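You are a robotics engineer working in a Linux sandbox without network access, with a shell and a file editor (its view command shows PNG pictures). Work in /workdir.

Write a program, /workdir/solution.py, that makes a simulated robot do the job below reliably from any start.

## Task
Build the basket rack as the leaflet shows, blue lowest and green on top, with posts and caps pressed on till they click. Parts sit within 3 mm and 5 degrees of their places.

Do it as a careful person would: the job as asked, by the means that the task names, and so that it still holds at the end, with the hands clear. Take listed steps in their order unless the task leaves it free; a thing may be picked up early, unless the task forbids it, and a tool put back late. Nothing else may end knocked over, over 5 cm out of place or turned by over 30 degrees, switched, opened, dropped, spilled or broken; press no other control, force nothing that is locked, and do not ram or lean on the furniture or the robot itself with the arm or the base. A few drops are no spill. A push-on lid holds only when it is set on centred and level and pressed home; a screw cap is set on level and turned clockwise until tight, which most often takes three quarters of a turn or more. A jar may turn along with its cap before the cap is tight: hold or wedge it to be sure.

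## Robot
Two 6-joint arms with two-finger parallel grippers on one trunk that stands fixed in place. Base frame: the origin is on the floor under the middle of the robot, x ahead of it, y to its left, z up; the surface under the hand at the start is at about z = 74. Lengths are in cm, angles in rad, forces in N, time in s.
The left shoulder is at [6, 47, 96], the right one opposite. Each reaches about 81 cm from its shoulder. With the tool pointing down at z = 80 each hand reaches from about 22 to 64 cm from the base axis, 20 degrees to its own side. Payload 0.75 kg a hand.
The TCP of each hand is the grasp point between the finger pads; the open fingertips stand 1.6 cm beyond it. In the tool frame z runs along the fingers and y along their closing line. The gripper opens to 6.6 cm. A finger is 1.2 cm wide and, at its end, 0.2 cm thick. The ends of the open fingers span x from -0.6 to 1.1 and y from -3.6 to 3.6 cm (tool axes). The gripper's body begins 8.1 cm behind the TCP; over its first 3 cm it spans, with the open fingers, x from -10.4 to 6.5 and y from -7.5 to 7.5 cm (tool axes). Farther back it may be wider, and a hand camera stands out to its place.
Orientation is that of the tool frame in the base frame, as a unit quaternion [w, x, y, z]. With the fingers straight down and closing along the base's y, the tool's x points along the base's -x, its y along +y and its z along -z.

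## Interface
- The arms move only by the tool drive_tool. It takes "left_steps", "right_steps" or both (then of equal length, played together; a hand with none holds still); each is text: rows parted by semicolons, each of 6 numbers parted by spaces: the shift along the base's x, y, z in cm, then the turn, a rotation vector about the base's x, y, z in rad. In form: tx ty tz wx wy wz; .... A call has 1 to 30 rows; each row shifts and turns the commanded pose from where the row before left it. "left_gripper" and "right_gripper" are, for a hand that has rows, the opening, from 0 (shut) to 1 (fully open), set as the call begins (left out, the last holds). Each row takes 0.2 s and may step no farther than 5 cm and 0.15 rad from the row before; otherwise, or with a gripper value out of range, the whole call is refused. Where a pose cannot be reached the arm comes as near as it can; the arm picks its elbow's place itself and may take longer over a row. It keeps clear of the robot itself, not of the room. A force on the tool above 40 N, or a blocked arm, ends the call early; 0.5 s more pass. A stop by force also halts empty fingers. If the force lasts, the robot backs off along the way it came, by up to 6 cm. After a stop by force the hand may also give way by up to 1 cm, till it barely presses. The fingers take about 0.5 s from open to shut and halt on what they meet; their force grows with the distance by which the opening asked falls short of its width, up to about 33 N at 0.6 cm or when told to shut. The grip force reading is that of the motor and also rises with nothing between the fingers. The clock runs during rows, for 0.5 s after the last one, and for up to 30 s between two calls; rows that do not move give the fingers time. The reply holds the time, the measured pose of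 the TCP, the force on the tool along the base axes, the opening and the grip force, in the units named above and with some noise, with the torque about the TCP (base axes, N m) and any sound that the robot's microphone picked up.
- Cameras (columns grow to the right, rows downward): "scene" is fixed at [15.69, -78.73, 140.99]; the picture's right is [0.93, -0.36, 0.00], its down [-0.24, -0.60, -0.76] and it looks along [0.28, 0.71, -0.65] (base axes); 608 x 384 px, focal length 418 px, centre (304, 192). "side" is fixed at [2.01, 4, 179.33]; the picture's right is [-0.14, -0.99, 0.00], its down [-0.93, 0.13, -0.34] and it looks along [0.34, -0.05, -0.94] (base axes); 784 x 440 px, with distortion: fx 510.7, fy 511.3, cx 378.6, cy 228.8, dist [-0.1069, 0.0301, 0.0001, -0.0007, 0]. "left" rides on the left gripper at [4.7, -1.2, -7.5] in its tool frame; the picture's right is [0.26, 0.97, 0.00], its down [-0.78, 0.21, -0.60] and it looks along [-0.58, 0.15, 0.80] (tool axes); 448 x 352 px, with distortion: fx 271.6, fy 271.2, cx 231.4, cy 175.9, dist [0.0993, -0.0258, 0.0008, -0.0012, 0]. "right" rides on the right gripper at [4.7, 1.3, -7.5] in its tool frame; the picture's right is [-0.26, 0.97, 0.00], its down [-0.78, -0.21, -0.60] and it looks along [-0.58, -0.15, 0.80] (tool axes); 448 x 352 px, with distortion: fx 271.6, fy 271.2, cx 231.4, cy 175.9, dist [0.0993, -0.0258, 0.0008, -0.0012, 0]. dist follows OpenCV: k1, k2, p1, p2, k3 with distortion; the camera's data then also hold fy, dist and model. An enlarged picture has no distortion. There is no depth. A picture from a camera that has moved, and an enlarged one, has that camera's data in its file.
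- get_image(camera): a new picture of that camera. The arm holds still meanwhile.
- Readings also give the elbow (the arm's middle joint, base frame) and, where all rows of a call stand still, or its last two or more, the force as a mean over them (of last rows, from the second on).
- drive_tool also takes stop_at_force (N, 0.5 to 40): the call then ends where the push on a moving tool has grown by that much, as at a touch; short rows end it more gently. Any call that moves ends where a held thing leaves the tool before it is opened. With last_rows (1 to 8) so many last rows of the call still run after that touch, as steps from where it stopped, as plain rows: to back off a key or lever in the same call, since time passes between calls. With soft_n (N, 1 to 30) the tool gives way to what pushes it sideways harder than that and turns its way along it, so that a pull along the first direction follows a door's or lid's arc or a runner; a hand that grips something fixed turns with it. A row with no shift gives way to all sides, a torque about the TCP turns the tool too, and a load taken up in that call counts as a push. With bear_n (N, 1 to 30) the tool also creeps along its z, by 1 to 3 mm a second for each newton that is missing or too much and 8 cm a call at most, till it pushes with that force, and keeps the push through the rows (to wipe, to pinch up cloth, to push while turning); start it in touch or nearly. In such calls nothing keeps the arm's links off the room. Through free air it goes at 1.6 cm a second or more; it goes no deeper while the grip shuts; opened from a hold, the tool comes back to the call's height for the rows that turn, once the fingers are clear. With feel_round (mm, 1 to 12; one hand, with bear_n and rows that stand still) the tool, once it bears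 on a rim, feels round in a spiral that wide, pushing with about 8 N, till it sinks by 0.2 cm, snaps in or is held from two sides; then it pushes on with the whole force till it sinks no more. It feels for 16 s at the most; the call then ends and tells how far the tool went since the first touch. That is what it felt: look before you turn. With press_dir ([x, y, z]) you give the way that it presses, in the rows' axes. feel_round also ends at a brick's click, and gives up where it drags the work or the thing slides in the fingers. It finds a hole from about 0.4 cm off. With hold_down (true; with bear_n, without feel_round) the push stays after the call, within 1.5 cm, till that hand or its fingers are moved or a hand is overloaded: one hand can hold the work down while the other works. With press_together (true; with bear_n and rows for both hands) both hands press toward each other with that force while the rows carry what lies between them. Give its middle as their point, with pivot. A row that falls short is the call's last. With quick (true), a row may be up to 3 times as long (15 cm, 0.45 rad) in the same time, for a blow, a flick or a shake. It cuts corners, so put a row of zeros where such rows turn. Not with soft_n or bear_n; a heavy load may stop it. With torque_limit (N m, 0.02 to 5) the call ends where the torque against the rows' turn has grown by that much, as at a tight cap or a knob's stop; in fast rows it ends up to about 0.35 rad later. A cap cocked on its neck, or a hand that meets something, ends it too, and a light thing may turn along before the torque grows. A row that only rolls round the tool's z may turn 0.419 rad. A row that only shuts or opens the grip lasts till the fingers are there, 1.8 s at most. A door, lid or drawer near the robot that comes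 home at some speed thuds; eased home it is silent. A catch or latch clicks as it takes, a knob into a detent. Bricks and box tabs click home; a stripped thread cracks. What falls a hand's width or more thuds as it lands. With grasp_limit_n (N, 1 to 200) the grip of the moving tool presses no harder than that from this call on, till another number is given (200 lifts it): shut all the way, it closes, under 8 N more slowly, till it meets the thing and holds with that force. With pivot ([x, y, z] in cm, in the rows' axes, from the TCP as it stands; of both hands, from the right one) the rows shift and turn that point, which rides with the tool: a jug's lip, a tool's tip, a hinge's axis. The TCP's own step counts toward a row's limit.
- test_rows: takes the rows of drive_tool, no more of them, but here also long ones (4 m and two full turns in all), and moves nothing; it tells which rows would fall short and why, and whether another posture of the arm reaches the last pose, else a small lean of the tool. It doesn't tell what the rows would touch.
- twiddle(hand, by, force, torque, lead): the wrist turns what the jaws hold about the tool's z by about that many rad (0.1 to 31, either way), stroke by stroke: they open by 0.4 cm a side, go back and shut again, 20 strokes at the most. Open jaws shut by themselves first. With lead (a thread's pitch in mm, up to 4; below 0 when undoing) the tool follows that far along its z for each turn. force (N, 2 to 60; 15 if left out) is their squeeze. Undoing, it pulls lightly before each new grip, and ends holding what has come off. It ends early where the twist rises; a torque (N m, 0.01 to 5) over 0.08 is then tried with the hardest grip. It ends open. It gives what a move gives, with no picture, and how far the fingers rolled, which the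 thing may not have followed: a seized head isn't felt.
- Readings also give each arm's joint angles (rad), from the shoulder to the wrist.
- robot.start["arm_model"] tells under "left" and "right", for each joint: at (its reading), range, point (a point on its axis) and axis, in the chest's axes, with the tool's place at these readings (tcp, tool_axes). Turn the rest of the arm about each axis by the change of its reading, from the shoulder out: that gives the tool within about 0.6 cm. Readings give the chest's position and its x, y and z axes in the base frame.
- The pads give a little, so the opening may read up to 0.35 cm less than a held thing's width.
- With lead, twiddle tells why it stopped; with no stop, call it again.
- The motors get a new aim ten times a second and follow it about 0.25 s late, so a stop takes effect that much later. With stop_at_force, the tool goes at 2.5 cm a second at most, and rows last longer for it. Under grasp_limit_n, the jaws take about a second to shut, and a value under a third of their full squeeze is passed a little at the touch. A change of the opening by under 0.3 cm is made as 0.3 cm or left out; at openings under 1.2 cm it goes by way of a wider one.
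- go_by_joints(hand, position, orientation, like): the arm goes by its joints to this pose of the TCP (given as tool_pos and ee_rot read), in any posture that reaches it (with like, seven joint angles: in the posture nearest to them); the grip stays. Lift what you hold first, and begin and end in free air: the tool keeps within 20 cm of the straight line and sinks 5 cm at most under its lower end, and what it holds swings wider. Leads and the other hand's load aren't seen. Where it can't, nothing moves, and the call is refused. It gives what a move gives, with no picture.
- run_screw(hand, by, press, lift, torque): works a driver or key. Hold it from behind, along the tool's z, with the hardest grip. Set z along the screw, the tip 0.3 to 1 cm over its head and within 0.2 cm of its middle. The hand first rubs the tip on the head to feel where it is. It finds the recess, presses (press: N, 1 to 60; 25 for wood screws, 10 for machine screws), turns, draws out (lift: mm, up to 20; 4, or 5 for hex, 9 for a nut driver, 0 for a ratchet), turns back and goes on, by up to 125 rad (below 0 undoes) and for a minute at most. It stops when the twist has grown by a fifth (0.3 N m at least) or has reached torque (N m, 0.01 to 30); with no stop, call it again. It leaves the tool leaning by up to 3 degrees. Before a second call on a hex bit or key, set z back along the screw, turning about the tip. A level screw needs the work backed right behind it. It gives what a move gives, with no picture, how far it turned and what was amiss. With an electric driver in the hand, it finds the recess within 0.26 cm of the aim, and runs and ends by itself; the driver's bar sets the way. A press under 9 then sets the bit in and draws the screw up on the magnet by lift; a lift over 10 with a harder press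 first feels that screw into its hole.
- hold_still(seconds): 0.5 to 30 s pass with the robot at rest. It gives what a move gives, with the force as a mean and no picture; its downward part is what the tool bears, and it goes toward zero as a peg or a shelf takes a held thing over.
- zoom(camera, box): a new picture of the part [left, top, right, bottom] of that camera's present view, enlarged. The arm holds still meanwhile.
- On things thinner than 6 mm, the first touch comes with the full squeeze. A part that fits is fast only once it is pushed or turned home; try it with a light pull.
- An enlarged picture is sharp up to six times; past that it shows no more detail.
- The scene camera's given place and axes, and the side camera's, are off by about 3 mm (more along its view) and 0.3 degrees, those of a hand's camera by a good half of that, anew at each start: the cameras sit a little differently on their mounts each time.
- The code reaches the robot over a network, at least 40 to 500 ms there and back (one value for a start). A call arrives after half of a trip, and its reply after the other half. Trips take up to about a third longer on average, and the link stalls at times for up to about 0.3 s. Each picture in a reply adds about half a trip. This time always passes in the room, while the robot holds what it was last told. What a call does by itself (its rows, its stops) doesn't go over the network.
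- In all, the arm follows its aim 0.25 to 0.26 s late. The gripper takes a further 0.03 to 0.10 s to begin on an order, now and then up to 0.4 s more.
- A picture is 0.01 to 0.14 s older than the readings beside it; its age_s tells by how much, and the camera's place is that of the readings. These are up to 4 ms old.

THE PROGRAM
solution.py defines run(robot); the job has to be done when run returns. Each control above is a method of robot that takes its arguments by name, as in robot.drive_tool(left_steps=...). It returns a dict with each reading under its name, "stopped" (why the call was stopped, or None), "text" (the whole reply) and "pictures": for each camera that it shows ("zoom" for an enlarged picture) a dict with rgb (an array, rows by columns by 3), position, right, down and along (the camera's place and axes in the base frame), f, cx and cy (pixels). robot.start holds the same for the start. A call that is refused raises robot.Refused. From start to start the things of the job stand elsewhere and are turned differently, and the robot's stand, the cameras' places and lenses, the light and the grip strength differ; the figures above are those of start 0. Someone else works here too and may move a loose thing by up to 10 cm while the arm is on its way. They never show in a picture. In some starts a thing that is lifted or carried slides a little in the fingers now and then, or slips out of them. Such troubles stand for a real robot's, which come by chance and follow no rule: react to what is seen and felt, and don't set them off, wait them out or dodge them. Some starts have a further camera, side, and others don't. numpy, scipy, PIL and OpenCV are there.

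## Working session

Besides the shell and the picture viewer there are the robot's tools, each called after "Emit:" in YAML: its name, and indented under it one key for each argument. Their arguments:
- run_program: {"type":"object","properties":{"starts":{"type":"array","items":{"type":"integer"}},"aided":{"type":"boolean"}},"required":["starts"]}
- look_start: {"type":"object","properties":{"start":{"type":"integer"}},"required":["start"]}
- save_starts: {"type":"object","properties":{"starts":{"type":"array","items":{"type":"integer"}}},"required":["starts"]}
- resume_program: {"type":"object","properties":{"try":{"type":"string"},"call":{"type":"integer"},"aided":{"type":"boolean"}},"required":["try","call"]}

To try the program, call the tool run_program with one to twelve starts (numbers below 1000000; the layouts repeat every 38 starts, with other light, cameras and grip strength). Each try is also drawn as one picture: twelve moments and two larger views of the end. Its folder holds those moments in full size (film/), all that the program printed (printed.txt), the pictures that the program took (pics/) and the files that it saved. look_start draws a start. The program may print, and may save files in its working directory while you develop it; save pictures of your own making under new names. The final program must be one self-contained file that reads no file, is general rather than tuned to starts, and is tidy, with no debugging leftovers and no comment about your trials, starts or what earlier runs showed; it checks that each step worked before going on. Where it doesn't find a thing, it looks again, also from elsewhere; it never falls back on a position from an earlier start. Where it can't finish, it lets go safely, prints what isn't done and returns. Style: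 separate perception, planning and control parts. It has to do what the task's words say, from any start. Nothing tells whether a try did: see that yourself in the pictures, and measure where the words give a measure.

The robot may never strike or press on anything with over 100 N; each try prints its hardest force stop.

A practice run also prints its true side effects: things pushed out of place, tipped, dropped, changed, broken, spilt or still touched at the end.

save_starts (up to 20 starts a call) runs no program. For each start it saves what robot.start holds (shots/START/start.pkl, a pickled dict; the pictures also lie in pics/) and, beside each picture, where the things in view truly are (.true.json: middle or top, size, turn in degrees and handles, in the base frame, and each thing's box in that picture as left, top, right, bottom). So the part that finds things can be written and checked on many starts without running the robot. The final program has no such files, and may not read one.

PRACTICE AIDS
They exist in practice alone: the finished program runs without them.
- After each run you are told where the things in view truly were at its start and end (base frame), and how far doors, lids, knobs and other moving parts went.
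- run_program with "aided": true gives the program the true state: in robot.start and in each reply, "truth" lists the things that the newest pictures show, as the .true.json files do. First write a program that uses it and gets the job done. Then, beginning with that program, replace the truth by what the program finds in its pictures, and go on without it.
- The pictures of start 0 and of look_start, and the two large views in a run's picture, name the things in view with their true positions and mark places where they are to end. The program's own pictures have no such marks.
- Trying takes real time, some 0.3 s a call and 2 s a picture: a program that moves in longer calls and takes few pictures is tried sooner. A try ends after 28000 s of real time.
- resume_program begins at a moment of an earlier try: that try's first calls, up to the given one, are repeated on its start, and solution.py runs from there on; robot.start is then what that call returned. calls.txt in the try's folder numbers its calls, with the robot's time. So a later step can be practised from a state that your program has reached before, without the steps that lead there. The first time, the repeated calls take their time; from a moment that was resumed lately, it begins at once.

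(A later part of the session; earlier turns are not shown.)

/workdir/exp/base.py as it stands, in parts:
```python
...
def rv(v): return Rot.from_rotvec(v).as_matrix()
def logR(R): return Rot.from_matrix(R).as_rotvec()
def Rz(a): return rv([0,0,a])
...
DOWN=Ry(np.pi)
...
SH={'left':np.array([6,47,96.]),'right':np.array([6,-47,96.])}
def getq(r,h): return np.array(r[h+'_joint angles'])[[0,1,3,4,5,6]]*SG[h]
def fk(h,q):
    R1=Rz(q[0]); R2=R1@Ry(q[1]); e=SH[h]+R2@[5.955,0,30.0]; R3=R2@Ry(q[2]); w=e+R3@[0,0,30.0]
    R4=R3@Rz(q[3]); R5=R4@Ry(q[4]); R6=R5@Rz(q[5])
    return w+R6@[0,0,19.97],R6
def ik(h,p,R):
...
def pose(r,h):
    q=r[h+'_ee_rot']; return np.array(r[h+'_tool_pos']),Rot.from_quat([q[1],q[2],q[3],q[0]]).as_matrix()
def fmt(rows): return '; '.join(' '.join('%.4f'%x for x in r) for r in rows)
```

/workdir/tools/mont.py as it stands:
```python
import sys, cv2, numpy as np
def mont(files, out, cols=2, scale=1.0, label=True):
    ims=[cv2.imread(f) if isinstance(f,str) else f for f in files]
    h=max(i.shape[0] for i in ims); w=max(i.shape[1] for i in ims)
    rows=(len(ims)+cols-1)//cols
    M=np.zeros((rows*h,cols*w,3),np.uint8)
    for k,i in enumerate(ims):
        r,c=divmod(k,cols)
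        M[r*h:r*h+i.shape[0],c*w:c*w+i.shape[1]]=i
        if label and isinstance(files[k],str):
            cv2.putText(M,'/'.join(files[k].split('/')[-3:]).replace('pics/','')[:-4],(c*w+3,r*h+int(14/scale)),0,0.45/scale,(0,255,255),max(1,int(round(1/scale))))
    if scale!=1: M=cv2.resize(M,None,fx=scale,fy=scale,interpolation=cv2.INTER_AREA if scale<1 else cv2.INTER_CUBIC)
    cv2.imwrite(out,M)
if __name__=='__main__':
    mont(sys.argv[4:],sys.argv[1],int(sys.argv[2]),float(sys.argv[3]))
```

Emit:
run_program:
  starts: [0]
  aided: true

```text
start 0: the program ran to its end; ended at 79 s after 81 calls; force stops 0; side effects: none; picture: runs/003_start0/film.png
truly, at the start (base frame, cm): rack basket middle [51.9, -7.0, 76.8], turned -87.0 degrees; rack basket middle [53.3, 21.3, 76.8], turned -87.0 degrees; rack basket middle [53.6, -30.4, 76.8], turned -180.0 degrees; basket divider middle [33.0, 8.3, 76.0], turned -176.0 degrees; hook-on cup middle [32.4, 22.0, 76.5], turned 4.0 degrees; hook-on cup middle [25.9, -25.5, 76.5], turned 12.0 degrees; rack post middle [37.3, 1.2, 75.0], turned -141.0 degrees; rack post middle [46.4, 38.3, 75.0], turned 58.0 degrees; rack post middle [28.6, -13.1, 75.0], turned 75.0 degrees; rack post middle [25.7, 32.7, 75.0], turned 153.0 degrees; rack post middle [31.5, -43.3, 75.0], turned -22.0 degrees; rack post middle [42.3, -42.6, 75.0], turned 163.0 degrees; rack post middle [36.7, -23.4, 75.0], turned -70.0 degrees; rack post middle [30.2, -34.5, 75.0], turned -123.0 degrees; corner cap middle [38.8, 19.8, 75.2], turned 121.0 degrees; corner cap middle [37.2, -10.3, 75.2], turned 150.0 degrees
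truly, at the end (base frame, cm): rack basket middle [51.9, -7.0, 76.8], turned -87.0 degrees; rack basket middle [53.3, 21.3, 76.8], turned -87.0 degrees; rack basket middle [53.6, -30.4, 76.8], turned -180.0 degrees; basket divider middle [33.0, 8.3, 76.0], turned -176.0 degrees; hook-on cup middle [32.4, 22.0, 76.5], turned 4.0 degrees; hook-on cup middle [25.9, -25.5, 76.5], turned 12.0 degrees; rack post middle [37.3, 1.2, 75.0], turned -141.0 degrees; rack post middle [46.4, 38.3, 75.0], turned 58.0 degrees; rack post middle [28.6, -13.1, 75.0], turned 75.0 degrees; rack post middle [25.7, 32.7, 75.0], turned 153.0 degrees; rack post middle [31.5, -43.3, 75.0], turned -22.0 degrees; rack post middle [42.3, -42.6, 75.0], turned 163.0 degrees; rack post middle [36.7, -23.4, 75.0], turned -70.0 degrees; rack post middle [30.2, -34.5, 75.0], turned -123.0 degrees; corner cap middle [38.8, 19.8, 75.2], turned 121.0 degrees; corner cap middle [37.2, -10.3, 75.2], turned 150.0 degrees
1] [0.001 0.021 0.295] [3.6, 0.8, -1.7] 6.59 63.3 None [] 0.47
[ 0.   0.   0.   0.   0.  -0.3] 3 -> [ 0.09  0.02 -0.79] [-0.004  0.018  0.006] [-1.1, -1.3, -4.0] 6.59 64.5 None [] 0.53
[0 0 0 0 0 0] 1 -> [ 0.1   0.02 -0.76] [-0.004  0.016  0.004] [-1.0, -0.1, -4.6] 6.59 65.4 None [] 0.37
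[0 0 0 0 0 0] 30 -> [ 0.13  0.05 -0.58] [-0.004  0.014  0.004] [0.4, 0.6, -1.6] 6.59 72.0 None [] 2.46
[0 0 0 0 0 0] 1 -> [ 0.12  0.05 -0.63] [-0.004  0.012 -0.004] [8.2, 2.4, 1.9] 3.3 73.0 None [] 0.54
[0 0 0 0 0 0] 1 -> [ 0.11  0.05 -0.63] [-0.004  0.012 -0.004] [6.1, 2.4, 2.0] 1.6 74.1 None [] 0.43
[0 0 0 0 0 0] 1 -> [ 0.11  0.05 -0.62] [-0.004  0.012 -0.004] [5.1, 1.1, 1.0] 0.61 74.9 None [] 0.36
[0 0 0 0 0 0] 1 -> [ 0.09  0.05 -0.61] [-0.006  0.012 -0.004] [-0.4, -0.7, -2.9] 0.0 75.9 None [] 0.42
[0 0 0 0 0 0] 1 -> [ 0.06  0.1  -0.57] [-0.004  0.014 -0.004] [5.1, 2.1, 0.1] 6.59 77.2 None [] 0.48
0.4756598472595215 taken dict_keys(['stopped', 'text', 'taken', 'truth', 'pictures'])
0.41761255264282227
0.38503193855285645 dict_keys(['stopped', 'text', '3.54 times; it has an f, cx and cy of its own', 'truth', 'pictures'])
0.371427059173584 1.03 times; it has an f, cx and cy of its own {'position': array([ 39.17, -28.62, 109.13]), 'right': array([ 0.257,  0.966, -0.015]), 'down': array([ 0.789, -0.2  ,  0.58 ]), 'along': array([ 0.558, -0.161, -0.814]), 'f': 280.7, 'cx': 227.2, 'cy': 176.1, 'age_s': 0.03}
0.47072911262512207 time: 79.1
left_tool_pos: [34.97, 5.67, 100.88]
left_ee_rot: [-0.006, 0.001, 1.0, 0.006]
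left_force: [-0.4, -0.6, -0.1]
left_mean force: [-0.16, 0.12, 0.03]
left_wrist_torque: [0.02, -0.01, 0.0]
left_opening: 6.59
left_grip_force: 0.1
left_joint angles: [0.958, 0.557, 0.0, 0.929, 0.003, 1.674, 0.956]
left_elbow: [18.02, 29.9, 118.3]
right_tool_pos: [43.68, -29.9, 101.55]
right_ee_rot: [-0.011, 0.001, 1.0, -0.004]
right_force: [4.1, 1.6, 0.5]
right_mean force: [4.51, 1.65, 0.42]
right_wrist_torque: [-0.03, 0.11, -0.03]
right_opening: 6.59
right_grip_force: 0.0
right_joint angles: [0.426, 0.206, 0.0, 1.454, 0.002, 1.506, 0.426]
right_elbow: [16.91, -42.11, 124.2]
chest position: [-0.01, 0.01, 96.0]
chest axes: [[1.0, 0.0, 0.0], [0.0, 1.0, 0.0], [0.0, 0.0, 1.0]]
0.1197664737701416 right hand would fall short: row 1 (row 1: the arm is stretched; short by 15.9 cm and 0.0 rad; no clear posture reaches the last pose from here) dict_keys(['stopped', 'text', 'right hand would fall short', 'truth', 'pictures'])
/workdir/runs/003_start0 2
cpu 0.33879590034484863
```

```bash
cd /workdir; cat runs/002_start0/printed.txt | cut -c1-600
```

```text
cat: runs/002_start0/printed.txt: No such file or directory
```

```bash
cd /workdir && ls runs; cat runs/003_start0/printed.txt | cut -c1-400 | head -90 | grep -v "^left_"
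```

```text
001_start0
003_start0
[ 43.623 -30.018 102.089] [ 43.62 -30.   102.1 ] [ 34.941   5.663 100.861] [ 34.98   5.65 100.86]
[0 0 0 0 0 0] 1 -> [ 0.01  0.01 -0.03] [0. 0. 0.] [4.0, 1.5, 3.7] 6.59 0.8 None [] 0.34
time: 0.8
right_tool_pos: [43.63, -29.99, 102.07]
right_ee_rot: [-0.004, -0.001, 1.0, -0.002]
right_force: [4.0, 1.5, 3.7]
right_mean force: [3.7, 1.71, 2.13]
right_wrist_torque: [-0.1, 0.22, 0.04]
right_opening: 6.59
right_grip_force: 0.0
right_joint angles: [0.424, 0.192, 0.0, 1.456, 0.0, 1.504, 0.422]
right_elbow: [16.5, -42.18, 124.29]
right joints allow a turn about the tool's z of: [2.618, -3.491]
chest position: [-0.01, 0.01, 96.0]
chest axes: [[1.0, 0.0, 0.0], [0.0, 1.0, 0.0], [0.0, 0.0, 1.0]]
dict_keys(['stopped', 'text', 'time', 'left_tool_pos', 'left_ee_rot', 'left_force', 'left_mean force', 'left_wrist_torque', 'left_opening', 'left_grip_force', 'left_joint angles', 'left_elbow', 'right_tool_pos', 'right_ee_rot', 'right_force', 'right_mean force', 'right_wrist_torque', 'right_opening', 'right_grip_force', 'right_joint angles', 'right_elbow', "right joints allow a turn about the tool
[0 0 0 0 0 0] 1 -> [ 0.    0.   -0.04] [0. 0. 0.] [4.1, 1.2, 2.1] 6.59 1.6 None [] 0.31
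[0 0 0 0 0 0] 5 -> [-0.02  0.01 -0.06] [0. 0. 0.] [3.6, 1.2, 2.3] 6.59 3.2 None [] 0.56
[0.15 0.   0.   0.   0.   0.  ] 1 -> [-0.02  0.01 -0.06] [0. 0. 0.] [-2.2, -0.5, -1.1] 6.59 4.1 None [] 0.33
[0.15 0.   0.   0.   0.   0.  ] 1 -> [0.07 0.03 0.09] [ 0.002 -0.004  0.   ] [-5.7, -2.3, -3.0] 6.59 4.9 None [] 0.32
[0.15 0.   0.   0.   0.   0.  ] 1 -> [0.23 0.11 0.35] [ 0.004 -0.008 -0.   ] [-8.2, -2.5, -3.6] 6.59 5.7 None [] 0.33
[0.15 0.   0.   0.   0.   0.  ] 1 -> [0.35 0.11 0.27] [ 0.004 -0.006 -0.   ] [-7.1, -2.0, -3.2] 6.59 6.6 None [] 0.46
[0.15 0.   0.   0.   0.   0.  ] 1 -> [0.58 0.1  0.25] [ 0.004 -0.006 -0.   ] [-7.9, -2.8, -3.8] 6.59 7.4 None [] 0.35
[0.15 0.   0.   0.   0.   0.  ] 1 -> [0.67 0.12 0.19] [ 0.004 -0.006 -0.   ] [-8.2, -3.0, -4.0] 6.59 8.2 None [] 0.36
[-0.15  0.    0.    0.    0.    0.  ] 1 -> [0.67 0.11 0.2 ] [ 0.004 -0.006 -0.   ] [-4.2, -2.3, -1.8] 6.59 9.1 None [] 0.35
[-0.15  0.    0.    0.    0.    0.  ] 1 -> [0.66 0.11 0.18] [ 0.004 -0.006 -0.   ] [3.2, 0.7, 2.2] 6.59 9.9 None [] 0.35
[-0.15  0.    0.    0.    0.    0.  ] 1 -> [0.53 0.07 0.04] [0. 0. 0.] [2.6, 1.5, 2.1] 6.59 10.7 None [] 0.36
[-0.15  0.    0.    0.    0.    0.  ] 1 -> [ 0.48  0.08 -0.05] [-0.     0.002 -0.   ] [5.5, 1.7, 1.3] 6.59 11.6 None [] 0.45
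[-0.15  0.    0.    0.    0.    0.  ] 1 -> [ 0.27  0.01 -0.35] [-0.004  0.012 -0.   ] [5.7, 2.5, 2.8] 6.59 12.4 None [] 0.37
[-0.15  0.    0.    0.    0.    0.  ] 1 -> [ 0.11  0.08 -0.58] [-0.006  0.016 -0.   ] [7.1, 3.0, 3.0] 6.59 13.2 None [] 0.35
[0.   0.15 0.   0.   0.   0.  ] 1 -> [ 0.04  0.21 -0.6 ] [-0.006  0.016 -0.   ] [3.4, 0.9, -0.7] 6.59 14.1 None [] 0.34
[0.   0.15 0.   0.   0.   0.  ] 1 -> [-0.01  0.29 -0.59] [-0.006  0.014 -0.   ] [0.8, 0.0, -1.3] 6.59 14.9 None [] 0.33
[0.   0.15 0.   0.   0.   0.  ] 1 -> [-0.07  0.43 -0.57] [-0.006  0.014 -0.002] [1.0, -0.9, -0.7] 6.59 15.7 None [] 0.34
[0.   0.15 0.   0.   0.   0.  ] 1 -> [ 0.01  0.45 -0.46] [-0.004  0.012 -0.   ] [-2.6, -2.2, -3.9] 6.59 16.5 None [] 0.34
[0.   0.15 0.   0.   0.   0.  ] 1 -> [-0.01  0.56 -0.43] [-0.004  0.012 -0.002] [-3.4, -2.8, -2.4] 6.59 17.4 None [] 0.44
[0.   0.15 0.   0.   0.   0.  ] 1 -> [-0.03  0.75 -0.33] [-0.002  0.008 -0.002] [-2.8, -3.4, -2.7] 6.59 18.2 None [] 0.35
[ 0.   -0.15  0.    0.    0.    0.  ] 1 -> [-0.03  0.78 -0.31] [-0.002  0.008 -0.002] [1.7, 0.1, -0.1] 6.59 19.0 None [] 0.36
[ 0.   -0.15  0.    0.    0.    0.  ] 1 -> [-0.02  0.76 -0.31] [-0.002  0.008 -0.   ] [1.4, 0.6, -0.6] 6.59 19.8 None [] 0.35
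[ 0.   -0.15  0.    0.    0.    0.  ] 1 -> [ 0.02  0.6  -0.34] [-0.002  0.008 -0.   ] [6.0, 3.9, 2.1] 6.59 20.7 None [] 0.34
[ 0.   -0.15  0.    0.    0.    0.  ] 1 -> [ 0.07  0.42 -0.36] [-0.002  0.01  -0.   ] [5.7, 2.1, 2.2] 6.59 21.5 None [] 0.36
[ 0.   -0.15  0.    0.    0.    0.  ] 1 -> [ 0.03  0.2  -0.51] [-0.004  0.012 -0.   ] [6.7, 3.2, 2.2] 6.59 22.3 None [] 0.36
[ 0.   -0.15  0.    0.    0.    0.  ] 1 -> [ 0.07  0.11 -0.53] [-0.004  0.012 -0.   ] [4.8, 2.2, 0.6] 6.59 23.2 None [] 0.44
[0.   0.   0.15 0.   0.   0.  ] 1 -> [ 0.07  0.1  -0.52] [-0.004  0.012 -0.   ] [3.5, 2.9, -0.2] 6.59 24.0 None [] 0.34
[0.   0.   0.15 0.   0.   0.  ] 1 -> [ 0.06  0.1  -0.51] [-0.004  0.012 -0.   ] [2.8, 0.7, -2.1] 6.59 24.8 None [] 0.34
[0.   0.   0.15 0.   0.   0.  ] 1 -> [-0.06  0.04 -0.48] [-0.008  0.018 -0.   ] [-1.2, -0.8, -3.5] 6.59 25.6 None [] 0.34
[0.   0.   0.15 0.   0.   0.  ] 1 -> [ 0.02  0.08 -0.12] [-0.006  0.016 -0.   ] [-2.1, -0.6, -3.9] 6.59 26.5 None [] 0.34
[0.   0.   0.15 0.   0.   0.  ] 1 -> [ 0.01  0.08 -0.09] [-0.006  0.016 -0.   ] [-0.4, -1.2, -3.7] 6.59 27.3 None [] 0.35
[0.   0.   0.15 0.   0.   0.  ] 1 -> [0.01 0.07 0.12] [-0.006  0.014 -0.   ] [-1.8, -1.0, -3.5] 6.59 28.1 None [] 0.34
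[ 0.    0.   -0.15  0.    0.    0.  ] 1 -> [0.02 0.07 0.14] [-0.006  0.014 -0.   ] [4.6, 1.8, 0.7] 6.59 28.9 None [] 0.44
[ 0.    0.   -0.15  0.    0.    0.  ] 1 -> [0.04 0.07 0.14] [-0.004  0.012 -0.   ] [5.3, 2.8, 1.1] 6.59 29.8 None [] 0.37
[ 0.    0.   -0.15  0.    0.    0.  ] 1 -> [0.06 0.07 0.04] [-0.004  0.012 -0.   ] [7.2, 4.0, 2.9] 6.59 30.6 None [] 0.36
[ 0.    0.   -0.15  0.    0.    0.  ] 1 -> [ 0.04  0.06 -0.08] [-0.004  0.012 -0.   ] [6.1, 3.0, 2.5] 6.59 31.4 None [] 0.34
[ 0.    0.   -0.15  0.    0.    0.  ] 1 -> [ 0.11  0.06 -0.14] [-0.004  0.012 -0.   ] [5.9, 3.2, 2.8] 6.59 32.3 None [] 0.34
[ 0.    0.   -0.15  0.    0.    0.  ] 1 -> [ 0.03  0.02 -0.42] [-0.004  0.012 -0.   ] [6.8, 2.5, 2.8] 6.59 33.1 None [] 0.32
[6. 0. 0. 0. 0. 0.] 3 -> [5.7  0.06 0.07] [ 0.004 -0.004 -0.   ] [-9.1, -2.8, -3.1] 6.59 34.3 None [] 0.50
[0 0 0 0 0 0] 1 -> [5.78 0.1  0.08] [ 0.004 -0.006 -0.   ] [-10.0, -3.4, -3.7] 6.59 35.1 None [] 0.43
[0 0 0 0 0 0] 3 -> [5.8  0.09 0.09] [ 0.004 -0.006 -0.   ] [-8.8, -3.7, -3.0] 6.59 36.4 None [] 0.46
[-6.  0.  0.  0.  0.  0.] 3 -> [ 0.33 -0.07 -0.77] [-0.008  0.02  -0.002] [8.4, 3.4, 2.7] 6.59 37.6 None [] 0.51
[0 0 0 0 0 0] 1 -> [ 0.24 -0.07 -0.78] [-0.008  0.02  -0.002] [8.9, 3.1, 1.2] 6.59 38.5 None [] 0.34
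[0 0 0 0 0 0] 3 -> [ 0.22 -0.06 -0.77] [-0.008  0.02  -0.   ] [8.2, 2.9, 1.1] 6.59 39.7 None [] 0.51
[0. 6. 0. 0. 0. 0.] 3 -> [0.01 5.68 0.24] [ 0.002 -0.006 -0.002] [-6.5, -5.1, -4.0] 6.59 40.9 None [] 0.63
[0 0 0 0 0 0] 1 -> [0.01 5.74 0.28] [ 0.002 -0.006 -0.002] [-7.0, -5.4, -4.0] 6.59 41.9 None [] 0.43
[0 0 0 0 0 0] 3 -> [0.02 5.76 0.29] [ 0.002 -0.006  0.   ] [-6.7, -3.9, -2.6] 6.59 43.1 None [] 0.55
[ 0. -6.  0.  0.  0.  0.] 3 -> [ 0.05  0.15 -0.84] [-0.008  0.022 -0.   ] [8.1, 4.3, 2.8] 6.59 44.3 None [] 0.59
[0 0 0 0 0 0] 1 -> [ 0.01  0.09 -0.88] [-0.008  0.022 -0.   ] [8.6, 4.6, 1.8] 6.59 45.2 None [] 0.39
[0 0 0 0 0 0] 3 -> [ 0.    0.08 -0.87] [-0.008  0.022 -0.   ] [8.0, 3.2, 1.4] 6.59 46.4 None [] 0.63
[0. 0. 6. 0. 0. 0.] 3 -> [0.09 0.09 5.11] [-0.006  0.016 -0.   ] [-1.5, -0.5, -4.0] 6.59 47.6 None [] 0.60
[0 0 0 0 0 0] 1 -> [0.06 0.07 5.22] [-0.006  0.014 -0.   ] [-1.1, 0.0, -3.9] 6.59 48.5 None [] 0.40
[0 0 0 0 0 0] 3 -> [0.06 0.06 5.26] [-0.006  0.014 -0.   ] [-0.7, -0.8, -3.1] 6.59 49.7 None [] 0.53
[ 0.  0. -6.  0.  0.  0.] 3 -> [ 0.03  0.03 -0.5 ] [-0.008  0.02  -0.   ] [8.1, 4.1, 1.6] 6.59 50.9 None [] 0.57
[0 0 0 0 0 0] 1 -> [ 0.03  0.04 -0.58] [-0.008  0.02  -0.   ] [8.2, 3.0, 2.2] 6.59 51.8 None [] 0.45
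[0 0 0 0 0 0] 3 -> [ 0.02  0.03 -0.58] [-0.008  0.02  -0.   ] [6.8, 3.5, 1.6] 6.59 53.0 None [] 0.49
[0.  0.  0.  0.3 0.  0. ] 3 -> [ 0.08  0.09 -0.65] [ 0.285  0.022 -0.005] [8.3, 2.7, 2.1] 6.59 54.2 None [] 0.51
[0 0 0 0 0 0] 1 -> [ 0.07  0.12 -0.65] [ 0.289  0.022 -0.007] [7.9, 2.4, 1.9] 6.59 55.1 None [] 0.35
[ 0.   0.   0.  -0.3  0.   0. ] 3 -> [-0.18 -0.11  0.38] [ 0.012 -0.002 -0.   ] [-6.9, -3.4, -4.1] 6.59 56.3 None [] 0.53
[0 0 0 0 0 0] 1 -> [-0.15 -0.11  0.36] [ 0.008 -0.004 -0.   ] [-7.6, -1.9, -2.7] 6.59 57.1 None [] 0.45
[0.  0.  0.  0.  0.3 0. ] 3 -> [-0.15  0.    0.25] [0.006 0.287 0.001] [-8.7, -3.5, -2.7] 6.59 58.4 None [] 0.53
[0 0 0 0 0 0] 1 -> [-0.14  0.02  0.28] [0.006 0.291 0.001] [-9.1, -3.3, -3.4] 6.59 59.2 None [] 0.35
[ 0.   0.   0.   0.  -0.3  0. ] 3 -> [ 0.09  0.   -0.72] [-0.006  0.026 -0.002] [7.8, 3.7, 2.3] 6.59 60.4 None [] 0.54
[0 0 0 0 0 0] 1 -> [ 0.07 -0.02 -0.77] [-0.006  0.024 -0.002] [8.7, 2.5, 2.2] 6.59 61.2 None [] 0.36
[0.  0.  0.  0.  0.  0.3] 3 -> [ 0.09  0.01 -0.83] [0.001 0.021 0.291] [2.6, 0.8, -1.8] 6.59 62.5 None [] 0.55
```

```bash
cd /workdir && cat >> exp/base.py <<'EOF'
LO=np.array([-3.05,-1.81,0.04,-3.05,-1.83,-3.05]); HI=np.array([3.05,1.22,3.1,3.05,2.19,3.05])
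class Bot:
    def __init__(s,robot):
        s.robot=robot; s.r=dict(robot.start); s.log=[]
        s.cmd={h:pose(s.r,h) for h in SH}; s.qc={h:getq(s.r,h) for h in SH}
    def q(s,h): return getq(s.r,h)
    def send(s,h,poses,**kw):
        rows=[]
        for p,R in poses:
            p0,R0=s.cmd[h]; row=np.round(np.r_[p-p0,logR(R@R0.T)],4); rows.append(row); s.cmd[h]=(p0+row[:3],rv(row[3:])@R0)
        for i in range(0,len(rows),30):
            r=s.robot.drive_tool(**{h+'_steps':fmt(rows[i:i+30])},**kw); s.r.update(r); s.last=r
            if r['stopped']: print('STOPPED',r['text']); break
    def goq(s,h,q,still=1,grip=None,speed=1,**kw):
        q0=s.qc[h]; n=1
        while True:
            P=[fk(h,q0+(q-q0)*k/n) for k in range(n+1)]
            if all(np.linalg.norm(a[0]-b[0])<4.5*speed and np.linalg.norm(logR(a[1]@b[1].T))<0.14*speed for a,b in zip(P,P[1:])): break
            n+=1
        if grip is not None: kw[h+'_gripper']=grip/6.6
        s.send(h,P[1:]+[P[-1]]*still,**kw); s.qc[h]=q.copy(); s.note(h)
    def note(s,h): s.log.append(dict(kind='move',h=h,qc=s.qc[h].copy(),r={k:v for k,v in s.last.items() if k not in('pictures',)}))
    def line(s,h,p,R,step=2,still=1,grip=None,**kw):
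        p0,R0=s.cmd[h]; w=logR(R@R0.T); n=int(max(np.linalg.norm(p-p0)/step,np.linalg.norm(w)/0.1))+1
        P=[(p0+(p-p0)*k/n,rv(w*k/n)@R0) for k in range(1,n+1)]
        if grip is not None: kw[h+'_gripper']=grip/6.6
        s.send(h,P+[P[-1]]*still,**kw); s.qc[h]=ik(h,p,R); s.note(h)
    def pic(s,cam,box=None,tag=None):
        r=s.robot.get_image(camera=cam) if box is None else s.robot.zoom(camera=cam,box=[int(b) for b in box])
        p=dict(list(r['pictures'].values())[0]); s.npic=getattr(s,'npic',0)+1
        s.log.append(dict(kind='pic',cam=cam,box=box,tag=tag,n=s.npic,pic=p,r={k:v for k,v in s.r.items() if k!='pictures'},truth=r.get('truth'),qc=dict(s.qc))); return p
    def zoomat(s,cam,X,half,tag=None):
        c=s.robot.start['pictures'][cam]; d=np.array(X)-c['position']; z=d@c['along']; u=c['cx']+c['f']*(d@c['right'])/z; v=c['cy']+c['f']*(d@c['down'])/z
        H,W=c['rgb'].shape[:2]; hh=c['f']*half/z; hw=hh*W/H
        u=np.clip(u,hw,W-hw); v=np.clip(v,hh,H-hh)
        return s.pic(cam,[u-hw,v-hh,u+hw,v+hh],tag)
    def save(s): pickle.dump(s.log,open('log.pkl','wb'))
PARK={'left':np.array([0.5,-0.3,1.6,0,1.8,0]),'right':np.array([-0.5,-0.3,1.6,0,1.8,0])}
CAMP={'left':np.array([4.7,-1.2,-7.5]),'right':np.array([4.7,1.3,-7.5])}
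CAMA={'left':np.array([-0.58,0.15,0.8]),'right':np.array([-0.58,-0.15,0.8])}
EOF
cat exp/base.py > solution.py; cat >> solution.py <<'EOF'
def run(robot):
    b=Bot(robot); rng=np.random.default_rng(1)
    for h in SH: b.goq(h,PARK[h]*[0,1,1,1,1,1]+[0,-0.3,0,0,0,0])
    T=robot.start['truth']
    for cam in ('scene','side'):
        if cam not in robot.start['pictures']: continue
        b.pic(cam,tag='full')
        for i,t in enumerate(T[:7]+T[-1:]): b.zoomat(cam,t['centre'],13 if i<3 else 7,tag=t['name'])
    for h in ('right','left'):
        sg=1 if h=='left' else -1
        qs=[]
        while len(qs)<45:
            a=rng.uniform(-np.pi,np.pi); R=rv(np.array([np.cos(a),np.sin(a),0])*rng.uniform(0,1.0))@Rz(rng.uniform(-np.pi,np.pi))@DOWN
            look=R@CAMA[h]
            if look[2]>-0.6: continue
            tgt=np.array([rng.uniform(38,52),sg*rng.uniform(-5,30),75]); c=tgt-look*rng.uniform(24,40); p=c-R@CAMP[h]
            q=ik(h,p,R)
            if q is None or (q<LO+0.15).any() or (q>HI-0.1).any() or q[4]<0.4 or q[2]<0.55 or abs(q[3])>1.7 or p[2]<90 or p[0]>56 or p[0]<24: continue
            qs.append(q)
        while qs:
            k=int(np.argmin([np.abs(q-b.qc[h]).max() for q in qs])); q=qs.pop(k)
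            q0=b.qc[h]; zmin=min(fk(h,q0+(q-q0)*t)[0][2] for t in np.linspace(0,1,10))
            if zmin<88: b.goq(h,(q+q0)/2-[0,0.25,0,0,0,0],0)
            b.goq(h,q,2); b.pic(h,tag='cal')
        q=ik(h,np.array([38,sg*15,95.]),DOWN); b.goq(h,q-[0,0.2,0,0,0,0],2); b.goq(h,q,2); b.pic(h,tag='lash')
        for j in range(6):
            for sgn in (1,-1):
                d=np.zeros(6); d[j]=0.08*sgn; b.goq(h,q+d,0); b.goq(h,q,2,speed=0.2); b.pic(h,tag='lash')
        b.goq(h,PARK[h]*[0,1,1,1,1,1]+[0,-0.3,0,0,0,0])
    b.save()
EOF
```

```text
(no output)
```

Emit:
run_program:
  starts: [0,1,4,13]
  aided: true

```text
start 0: the program ran to its end; ended at 318 s after 280 calls; force stops 0; side effects: none; picture: runs/004_start0/film.png
truly, at the start (base frame, cm): rack basket middle [51.9, -7.0, 76.8], turned -87.0 degrees; rack basket middle [53.3, 21.3, 76.8], turned -87.0 degrees; rack basket middle [53.6, -30.4, 76.8], turned -180.0 degrees; basket divider middle [33.0, 8.3, 76.0], turned -176.0 degrees; hook-on cup middle [32.4, 22.0, 76.5], turned 4.0 degrees; hook-on cup middle [25.9, -25.5, 76.5], turned 12.0 degrees; rack post middle [37.3, 1.2, 75.0], turned -141.0 degrees; rack post middle [46.4, 38.3, 75.0], turned 58.0 degrees; rack post middle [28.6, -13.1, 75.0], turned 75.0 degrees; rack post middle [25.7, 32.7, 75.0], turned 153.0 degrees; rack post middle [31.5, -43.3, 75.0], turned -22.0 degrees; rack post middle [42.3, -42.6, 75.0], turned 163.0 degrees; rack post middle [36.7, -23.4, 75.0], turned -70.0 degrees; rack post middle [30.2, -34.5, 75.0], turned -123.0 degrees; corner cap middle [38.8, 19.8, 75.2], turned 121.0 degrees; corner cap middle [37.2, -10.3, 75.2], turned 150.0 degrees
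truly, at the end (base frame, cm): rack basket middle [51.9, -7.0, 76.8], turned -87.0 degrees; rack basket middle [53.3, 21.3, 76.8], turned -87.0 degrees; rack basket middle [53.6, -30.4, 76.8], turned -180.0 degrees; basket divider middle [33.0, 8.3, 76.0], turned -176.0 degrees; hook-on cup middle [32.4, 22.0, 76.5], turned 4.0 degrees; hook-on cup middle [25.9, -25.5, 76.5], turned 12.0 degrees; rack post middle [37.3, 1.2, 75.0], turned -141.0 degrees; rack post middle [46.4, 38.3, 75.0], turned 58.0 degrees; rack post middle [28.6, -13.1, 75.0], turned 75.0 degrees; rack post middle [25.7, 32.7, 75.0], turned 153.0 degrees; rack post middle [31.5, -43.3, 75.0], turned -22.0 degrees; rack post middle [42.3, -42.6, 75.0], turned 163.0 degrees; rack post middle [36.7, -23.4, 75.0], turned -70.0 degrees; rack post middle [30.2, -34.5, 75.0], turned -123.0 degrees; corner cap middle [38.8, 19.8, 75.2], turned 121.0 degrees; corner cap middle [37.2, -10.3, 75.2], turned 150.0 degrees

start 1: the program ran to its end; ended at 318 s after 280 calls; force stops 0; side effects: none; picture: runs/004_start1/film.png
truly, at the start (base frame, cm): rack basket middle [48.3, 10.9, 76.8], turned -109.0 degrees; rack basket middle [52.9, 37.7, 76.8], turned 94.0 degrees; rack basket middle [54.0, -15.0, 76.8], turned 83.0 degrees; basket divider middle [30.6, 10.8, 76.0], turned -119.0 degrees; hook-on cup middle [38.3, 33.5, 76.5], turned 167.0 degrees; hook-on cup middle [27.7, -24.0, 76.5], turned 180.0 degrees; rack post middle [25.0, 19.8, 75.0], turned 174.0 degrees; rack post middle [39.0, 48.1, 75.0], turned -136.0 degrees; rack post middle [30.9, 29.0, 75.0], turned -82.0 degrees; rack post middle [23.7, 27.3, 75.0], turned 112.0 degrees; rack post middle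 [26.9, -35.5, 75.0], turned -99.0 degrees; rack post middle [49.8, -41.4, 75.0], turned -109.0 degrees; rack post middle [33.9, -42.4, 75.0], turned -109.0 degrees; rack post middle [34.8, -18.1, 75.0], turned 5.0 degrees; corner cap middle [36.8, -9.9, 75.2], turned 22.0 degrees; corner cap middle [23.6, -16.8, 75.2], turned 8.0 degrees
truly, at the end (base frame, cm): rack basket middle [48.3, 10.9, 76.8], turned -109.0 degrees; rack basket middle [52.9, 37.7, 76.8], turned 94.0 degrees; rack basket middle [54.0, -15.0, 76.8], turned 83.0 degrees; basket divider middle [30.6, 10.8, 76.0], turned -119.0 degrees; hook-on cup middle [38.3, 33.5, 76.5], turned 167.0 degrees; hook-on cup middle [27.7, -24.0, 76.5], turned 180.0 degrees; rack post middle [25.0, 19.8, 75.0], turned 174.0 degrees; rack post middle [39.0, 48.1, 75.0], turned -136.0 degrees; rack post middle [30.9, 29.0, 75.0], turned -82.0 degrees; rack post middle [23.7, 27.3, 75.0], turned 112.0 degrees; rack post middle [26.9, -35.5, 75.0], turned -99.0 degrees; rack post middle [49.8, -41.4, 75.0], turned -109.0 degrees; rack post middle [33.9, -42.4, 75.0], turned -109.0 degrees; rack post middle [34.8, -18.1, 75.0], turned 5.0 degrees; corner cap middle [36.8, -9.9, 75.2], turned 22.0 degrees; corner cap middle [23.6, -16.8, 75.2], turned 8.0 degrees

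start 4: the program ran to its end; ended at 293 s after 280 calls; force stops 0; side effects: none; picture: runs/004_start4/film.png
truly, at the start (base frame, cm): rack basket middle [52.0, -7.0, 76.8], turned -90.0 degrees; rack basket middle [55.0, 23.1, 76.8], turned -90.0 degrees; rack basket middle [59.6, -36.5, 76.8], turned 167.0 degrees; basket divider middle [33.6, 12.3, 76.0], turned 142.0 degrees; hook-on cup middle [30.2, 22.9, 76.5], turned -140.0 degrees; hook-on cup middle [41.9, -32.7, 76.5], turned 64.0 degrees; rack post middle [43.9, 9.7, 75.0], turned -82.0 degrees; rack post middle [30.7, 3.1, 75.0], turned -159.0 degrees; rack post middle [41.6, 24.4, 75.0], turned 79.0 degrees; rack post middle [31.5, 42.3, 75.0], turned 123.0 degrees; rack post middle [36.3, -6.7, 75.0], turned 148.0 degrees; rack post middle [41.2, -22.4, 75.0], turned -123.0 degrees; rack post middle [41.0, -44.8, 75.0], turned -64.0 degrees; rack post middle [31.1, -24.3, 75.0], turned -113.0 degrees; corner cap middle [64.5, 9.0, 75.2], turned -78.0 degrees; corner cap middle [40.7, 0.3, 75.2], turned 68.0 degrees
truly, at the end (base frame, cm): rack basket middle [52.0, -7.0, 76.8], turned -90.0 degrees; rack basket middle [55.0, 23.1, 76.8], turned -90.0 degrees; rack basket middle [59.6, -36.5, 76.8], turned 167.0 degrees; basket divider middle [33.6, 12.3, 76.0], turned 142.0 degrees; hook-on cup middle [30.2, 22.9, 76.5], turned -140.0 degrees; hook-on cup middle [41.9, -32.7, 76.5], turned 64.0 degrees; rack post middle [43.9, 9.7, 75.0], turned -82.0 degrees; rack post middle [30.7, 3.1, 75.0], turned -159.0 degrees; rack post middle [41.6, 24.4, 75.0], turned 79.0 degrees; rack post middle [31.5, 42.3, 75.0], turned 123.0 degrees; rack post middle [36.3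, -6.7, 75.0], turned 148.0 degrees; rack post middle [41.2, -22.4, 75.0], turned -123.0 degrees; rack post middle [41.0, -44.8, 75.0], turned -64.0 degrees; rack post middle [31.1, -24.3, 75.0], turned -113.0 degrees; corner cap middle [64.5, 9.0, 75.2], turned -78.0 degrees; corner cap middle [40.7, 0.3, 75.2], turned 68.0 degrees

start 13: the program ran to its end; ended at 294 s after 280 calls; force stops 0; side effects: none; picture: runs/004_start13/film.png
truly, at the start (base frame, cm): rack basket middle [49.7, -3.8, 76.8], turned 86.0 degrees; rack basket middle [48.4, 26.4, 76.8], turned 90.0 degrees; rack basket middle [57.7, -38.0, 76.8], turned 57.0 degrees; basket divider middle [22.9, -1.6, 76.0], turned -80.0 degrees; hook-on cup middle [34.0, 22.0, 76.5], turned -80.0 degrees; hook-on cup middle [34.3, -26.7, 76.5], turned -145.0 degrees; rack post middle [29.1, -12.1, 75.0], turned -118.0 degrees; rack post middle [36.0, 31.2, 75.0], turned -84.0 degrees; rack post middle [34.9, 11.6, 75.0], turned 136.0 degrees; rack post middle [28.8, 39.5, 75.0], turned 121.0 degrees; rack post middle [33.2, -54.4, 75.0], turned -17.0 degrees; rack post middle [34.8, -1.0, 75.0], turned 21.0 degrees; rack post middle [55.5, -20.5, 75.0], turned 61.0 degrees; rack post middle [37.9, -45.0, 75.0], turned 131.0 degrees; corner cap middle [27.2, 16.9, 75.2], turned 17.0 degrees; corner cap middle [35.2, -17.2, 75.2], turned 79.0 degrees
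truly, at the end (base frame, cm): rack basket middle [49.7, -3.8, 76.8], turned 86.0 degrees; rack basket middle [48.4, 26.4, 76.8], turned 90.0 degrees; rack basket middle [57.7, -38.0, 76.8], turned 57.0 degrees; basket divider middle [22.9, -1.6, 76.0], turned -80.0 degrees; hook-on cup middle [34.0, 22.0, 76.5], turned -80.0 degrees; hook-on cup middle [34.3, -26.7, 76.5], turned -145.0 degrees; rack post middle [29.1, -12.1, 75.0], turned -118.0 degrees; rack post middle [36.0, 31.2, 75.0], turned -84.0 degrees; rack post middle [34.9, 11.6, 75.0], turned 136.0 degrees; rack post middle [28.8, 39.5, 75.0], turned 121.0 degrees; rack post middle [33.2, -54.4, 75.0], turned -17.0 degrees; rack post middle [34.8, -1.0, 75.0], turned 21.0 degrees; rack post middle [55.5, -20.5, 75.0], turned 61.0 degrees; rack post middle [37.9, -45.0, 75.0], turned 131.0 degrees; corner cap middle [27.2, 16.9, 75.2], turned 17.0 degrees; corner cap middle [35.2, -17.2, 75.2], turned 79.0 degrees
```

```bash
cd /workdir; ls -la --time-style=full-iso runs/*/log.pkl; df -h . | tail -1
```

```text
-rw-r--r-- 1 agent agent 71613637 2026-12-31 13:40:23.040162958 +0000 runs/004_start0/log.pkl
-rw-r--r-- 1 agent agent 71613882 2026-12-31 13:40:23.564162974 +0000 runs/004_start1/log.pkl
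-rw-r--r-- 1 agent agent 71612872 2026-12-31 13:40:13.204162654 +0000 runs/004_start13/log.pkl
-rw-r--r-- 1 agent agent 71613463 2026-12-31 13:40:09.072162526 +0000 runs/004_start4/log.pkl
/dev/vda        252G  1.9G   80G   3% /
```

```bash
cd /workdir && cat exp/base.py > solution.py; cat >> solution.py <<'EOF'
CAMR={'left':np.array([0.26,0.97,0]),'right':np.array([-0.26,0.97,0])}
def run(robot):
    b=Bot(robot)
    for h in SH: b.goq(h,PARK[h]*[0,1,1,1,1,1]+[0,-0.3,0,0,0,0])
    h='right'; c=robot.start['pictures']['side']['position']; p=np.array([48,-22,104.])
    v=(p-c)/np.linalg.norm(p-c)
    z=np.array([0,1.,0]); z-=v*(z@v); z/=np.linalg.norm(z)
    for g in (6.6,2.0):
      for k,x in enumerate((np.cross(v,z),-v,-np.cross(v,z))[::1 if g>3 else -1]):
        R=np.c_[x,np.cross(z,x),z]; q=ik(h,p+z*7,R); print(q)
        if abs(q[5])>3.05: q[5]=np.sign(q[5])*3.05
        b.goq(h,q,2,grip=g); b.zoomat('side',p,13,'grip'); b.zoomat('side',p+z*6,6,'tip')
    b.goq(h,ik(h,np.array([48,-32,86.]),Rz(0)@DOWN),2)
    for g in (6.6,4.5,3.5,2.0,0.0):
        b.line(h,*b.cmd[h],still=4,grip=g); b.pic(h,tag='fing%.1f'%g); b.pic(h,[150,60,330,200],tag='fing%.1f'%g)
    b.line(h,np.array([40,-32,92.]),DOWN,grip=6.6)
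    def look(h,X,az,el,d,tag,half=4):
        a=np.array([np.cos(az)*np.cos(el),np.sin(az)*np.cos(el),-np.sin(el)])
        y=np.array([-np.sin(az),np.cos(az),0]); at=np.array([-0.3,0,0.954])
        R=np.c_[np.cross(y,a),y,a]@np.c_[np.cross([0,1,0],at),[0,1,0],at].T
        p=np.array(X)-a*d-R@CAMP[h]; q=ik(h,p,R); print(tag,p,q)
        if q is None or p[2]<81.5 or abs(q[5])>3: return
        b.line(h,b.cmd[h][0]+[0,0,5],b.cmd[h][1],still=0); b.goq(h,ik(h,p+[0,0,5],R),0); b.line(h,p,R); b.pic(h,tag=tag)
        u=231+(25 if h=='left' else -25); hh=271*half/d; b.pic(h,[u-hh*1.27,max(0,90-hh),u+hh*1.27,max(0,90-hh)+2*hh],tag=tag)
    r=np.radians
    for az,el in ((192,45),(192,70),(240,45),(102,50)): look('right',[25.9,-24.5,78],r(az),r(el),17,'cup',5.5)
    for az,el in ((90,45),(90,80),(0,60)): look('right',[53.6,-24.1,78],r(az),r(el),17,'slot')
    for az,el in ((45,45),(0,70)): look('right',[44.3,-36.7,78],r(az),r(el),17,'corner')
    for az,el in ((45,55),(90,75)): look('right',[36,-12,75],r(az),r(el),19,'cap')
    for az,el in ((-22,55),(68,75)): look('right',[31.5,-43.3,75],r(az),r(el),19,'post',5)
    for az,el in ((-86,50),(0,60)): look('left',[33,8.3,76],r(az),r(el),20,'div',6.5)
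    b.save()
EOF
```

```text
(no output)
```

Emit:
run_program:
  starts: [0]
  aided: true

```text
start 0: the program ran to its end; ended at 130 s after 107 calls; force stops 0; side effects: none; picture: runs/005_start0/film.png
truly, at the start (base frame, cm): rack basket middle [51.9, -7.0, 76.8], turned -87.0 degrees; rack basket middle [53.3, 21.3, 76.8], turned -87.0 degrees; rack basket middle [53.6, -30.4, 76.8], turned -180.0 degrees; basket divider middle [33.0, 8.3, 76.0], turned -176.0 degrees; hook-on cup middle [32.4, 22.0, 76.5], turned 4.0 degrees; hook-on cup middle [25.9, -25.5, 76.5], turned 12.0 degrees; rack post middle [37.3, 1.2, 75.0], turned -141.0 degrees; rack post middle [46.4, 38.3, 75.0], turned 58.0 degrees; rack post middle [28.6, -13.1, 75.0], turned 75.0 degrees; rack post middle [25.7, 32.7, 75.0], turned 153.0 degrees; rack post middle [31.5, -43.3, 75.0], turned -22.0 degrees; rack post middle [42.3, -42.6, 75.0], turned 163.0 degrees; rack post middle [36.7, -23.4, 75.0], turned -70.0 degrees; rack post middle [30.2, -34.5, 75.0], turned -123.0 degrees; corner cap middle [38.8, 19.8, 75.2], turned 121.0 degrees; corner cap middle [37.2, -10.3, 75.2], turned 150.0 degrees
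truly, at the end (base frame, cm): rack basket middle [51.9, -7.0, 76.8], turned -87.0 degrees; rack basket middle [53.3, 21.3, 76.8], turned -87.0 degrees; rack basket middle [53.6, -30.4, 76.8], turned -180.0 degrees; basket divider middle [33.0, 8.3, 76.0], turned -176.0 degrees; hook-on cup middle [32.4, 22.0, 76.5], turned 4.0 degrees; hook-on cup middle [25.9, -25.5, 76.5], turned 12.0 degrees; rack post middle [37.3, 1.2, 75.0], turned -141.0 degrees; rack post middle [46.4, 38.3, 75.0], turned 58.0 degrees; rack post middle [28.6, -13.1, 75.0], turned 75.0 degrees; rack post middle [25.7, 32.7, 75.0], turned 153.0 degrees; rack post middle [31.5, -43.3, 75.0], turned -22.0 degrees; rack post middle [42.3, -42.6, 75.0], turned 163.0 degrees; rack post middle [36.7, -23.4, 75.0], turned -70.0 degrees; rack post middle [30.2, -34.5, 75.0], turned -123.0 degrees; corner cap middle [38.8, 19.8, 75.2], turned 121.0 degrees; corner cap middle [37.2, -10.3, 75.2], turned 150.0 degrees
[0.304 0.354 1.738 1.575 1.058 2.109]
[0.304 0.354 1.738 1.575 1.058 0.538]
[ 0.304  0.354  1.738  1.575  1.058 -1.032]
[ 0.304  0.354  1.738  1.575  1.058 -1.032]
[0.304 0.354 1.738 1.575 1.058 0.538]
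[0.304 0.354 1.738 1.575 1.058 2.109]
cup [ 29.919 -22.317  85.544] [ 0.679  0.432  1.761  0.215  1.388 -2.758]
cup [ 26.398 -23.065  86.69 ] [ 0.848  0.092  2.151  0.033  0.934 -2.523]
cup [ 26.967 -20.053  85.544] [ 0.939  0.458  1.716 -0.05   1.446  3.052]
cup [ 27.943 -27.859  85.897] [ 0.46  -0.013  2.393  0.579  0.746 -1.749]
slot [ 54.9   -28.485  85.544] [ 0.188  0.645  1.379  0.539  1.086 -1.632]
slot [ 54.9   -23.365  86.695] [ 0.492  0.821  0.937 -0.116  1.446 -1.06 ]
slot [ 51.317 -25.4    86.422] [ 0.485  0.499  1.542 -0.129  0.911  0.554]
corner [ 42.119 -40.72   85.544] [-0.008  0.107  2.284  0.731  0.516 -1.396]
corner [ 43.514 -38.     86.69 ] [ 0.241  0.244  1.931 -0.013  0.924  0.249]
cap [ 33.981 -15.858  84.829] [ 0.848  0.252  2.036 -0.036  0.549  0.09 ]
cap [ 37.3   -12.543  85.658] [ 0.846  0.529  1.5   -0.031  1.145 -0.712]
post [ 27.16  -42.949  84.829] [ 0.385 -0.293  2.715 -0.423  0.535  1.115]
post [ 32.502 -44.291  85.658] [ 0.13  -0.026  2.35  -0.05   0.839 -1.023]
div [33.804 14.009 86.196] [-0.749  0.271  1.972 -0.445  0.653  1.075]
div [29.217  9.5   87.02 ] [-1.104  0.364  1.746  0.242  0.946 -1.238]
```

```bash
cd /workdir && P=runs/005_start0/pics; python3 tools/mont.py tmp/a.png 2 1 $P/001_*.png $P/003_*.png $P/009_*.png $P/010_*.png $P/005_*.png $P/012_*.png; python3 tools/mont.py tmp/b.png 4 1 $P/01[3-9]_*.png $P/02[0-2]_*.png; python3 tools/mont.py tmp/c.png 4 1 $(ls $P/0[2-5]?_zoom.png | tail -n +3); ls $P/*.png | wc -l
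```

```text
54[ WARN:0@0.007] global loadsave.cpp:275 findDecoder imread_('runs/005_start0/pics/001_*.png'): can't open/read file: check file path/integrity
[ WARN:0@0.007] global loadsave.cpp:275 findDecoder imread_('runs/005_start0/pics/003_*.png'): can't open/read file: check file path/integrity
[ WARN:0@0.029] global loadsave.cpp:275 findDecoder imread_('runs/005_start0/pics/005_*.png'): can't open/read file: check file path/integrity
[ WARN:0@0.029] global loadsave.cpp:275 findDecoder imread_('runs/005_start0/pics/012_*.png'): can't open/read file: check file path/integrity
Traceback (most recent call last):
  File "/workdir/tools/mont.py", line 15, in <module>
    mont(sys.argv[4:],sys.argv[1],int(sys.argv[2]),float(sys.argv[3]))
    ~~~~^^^^^^^^^^^^^^^^^^^^^^^^^^^^^^^^^^^^^^^^^^^^^^^^^^^^^^^^^^^^^^
  File "/workdir/tools/mont.py", line 4, in mont
    h=max(i.shape[0] for i in ims); w=max(i.shape[1] for i in ims)
  File "/workdir/tools/mont.py", line 4, in <genexpr>
    h=max(i.shape[0] for i in ims); w=max(i.shape[1] for i in ims)
          ^^^^^^^
AttributeError: 'NoneType' object has no attribute 'shape'
```

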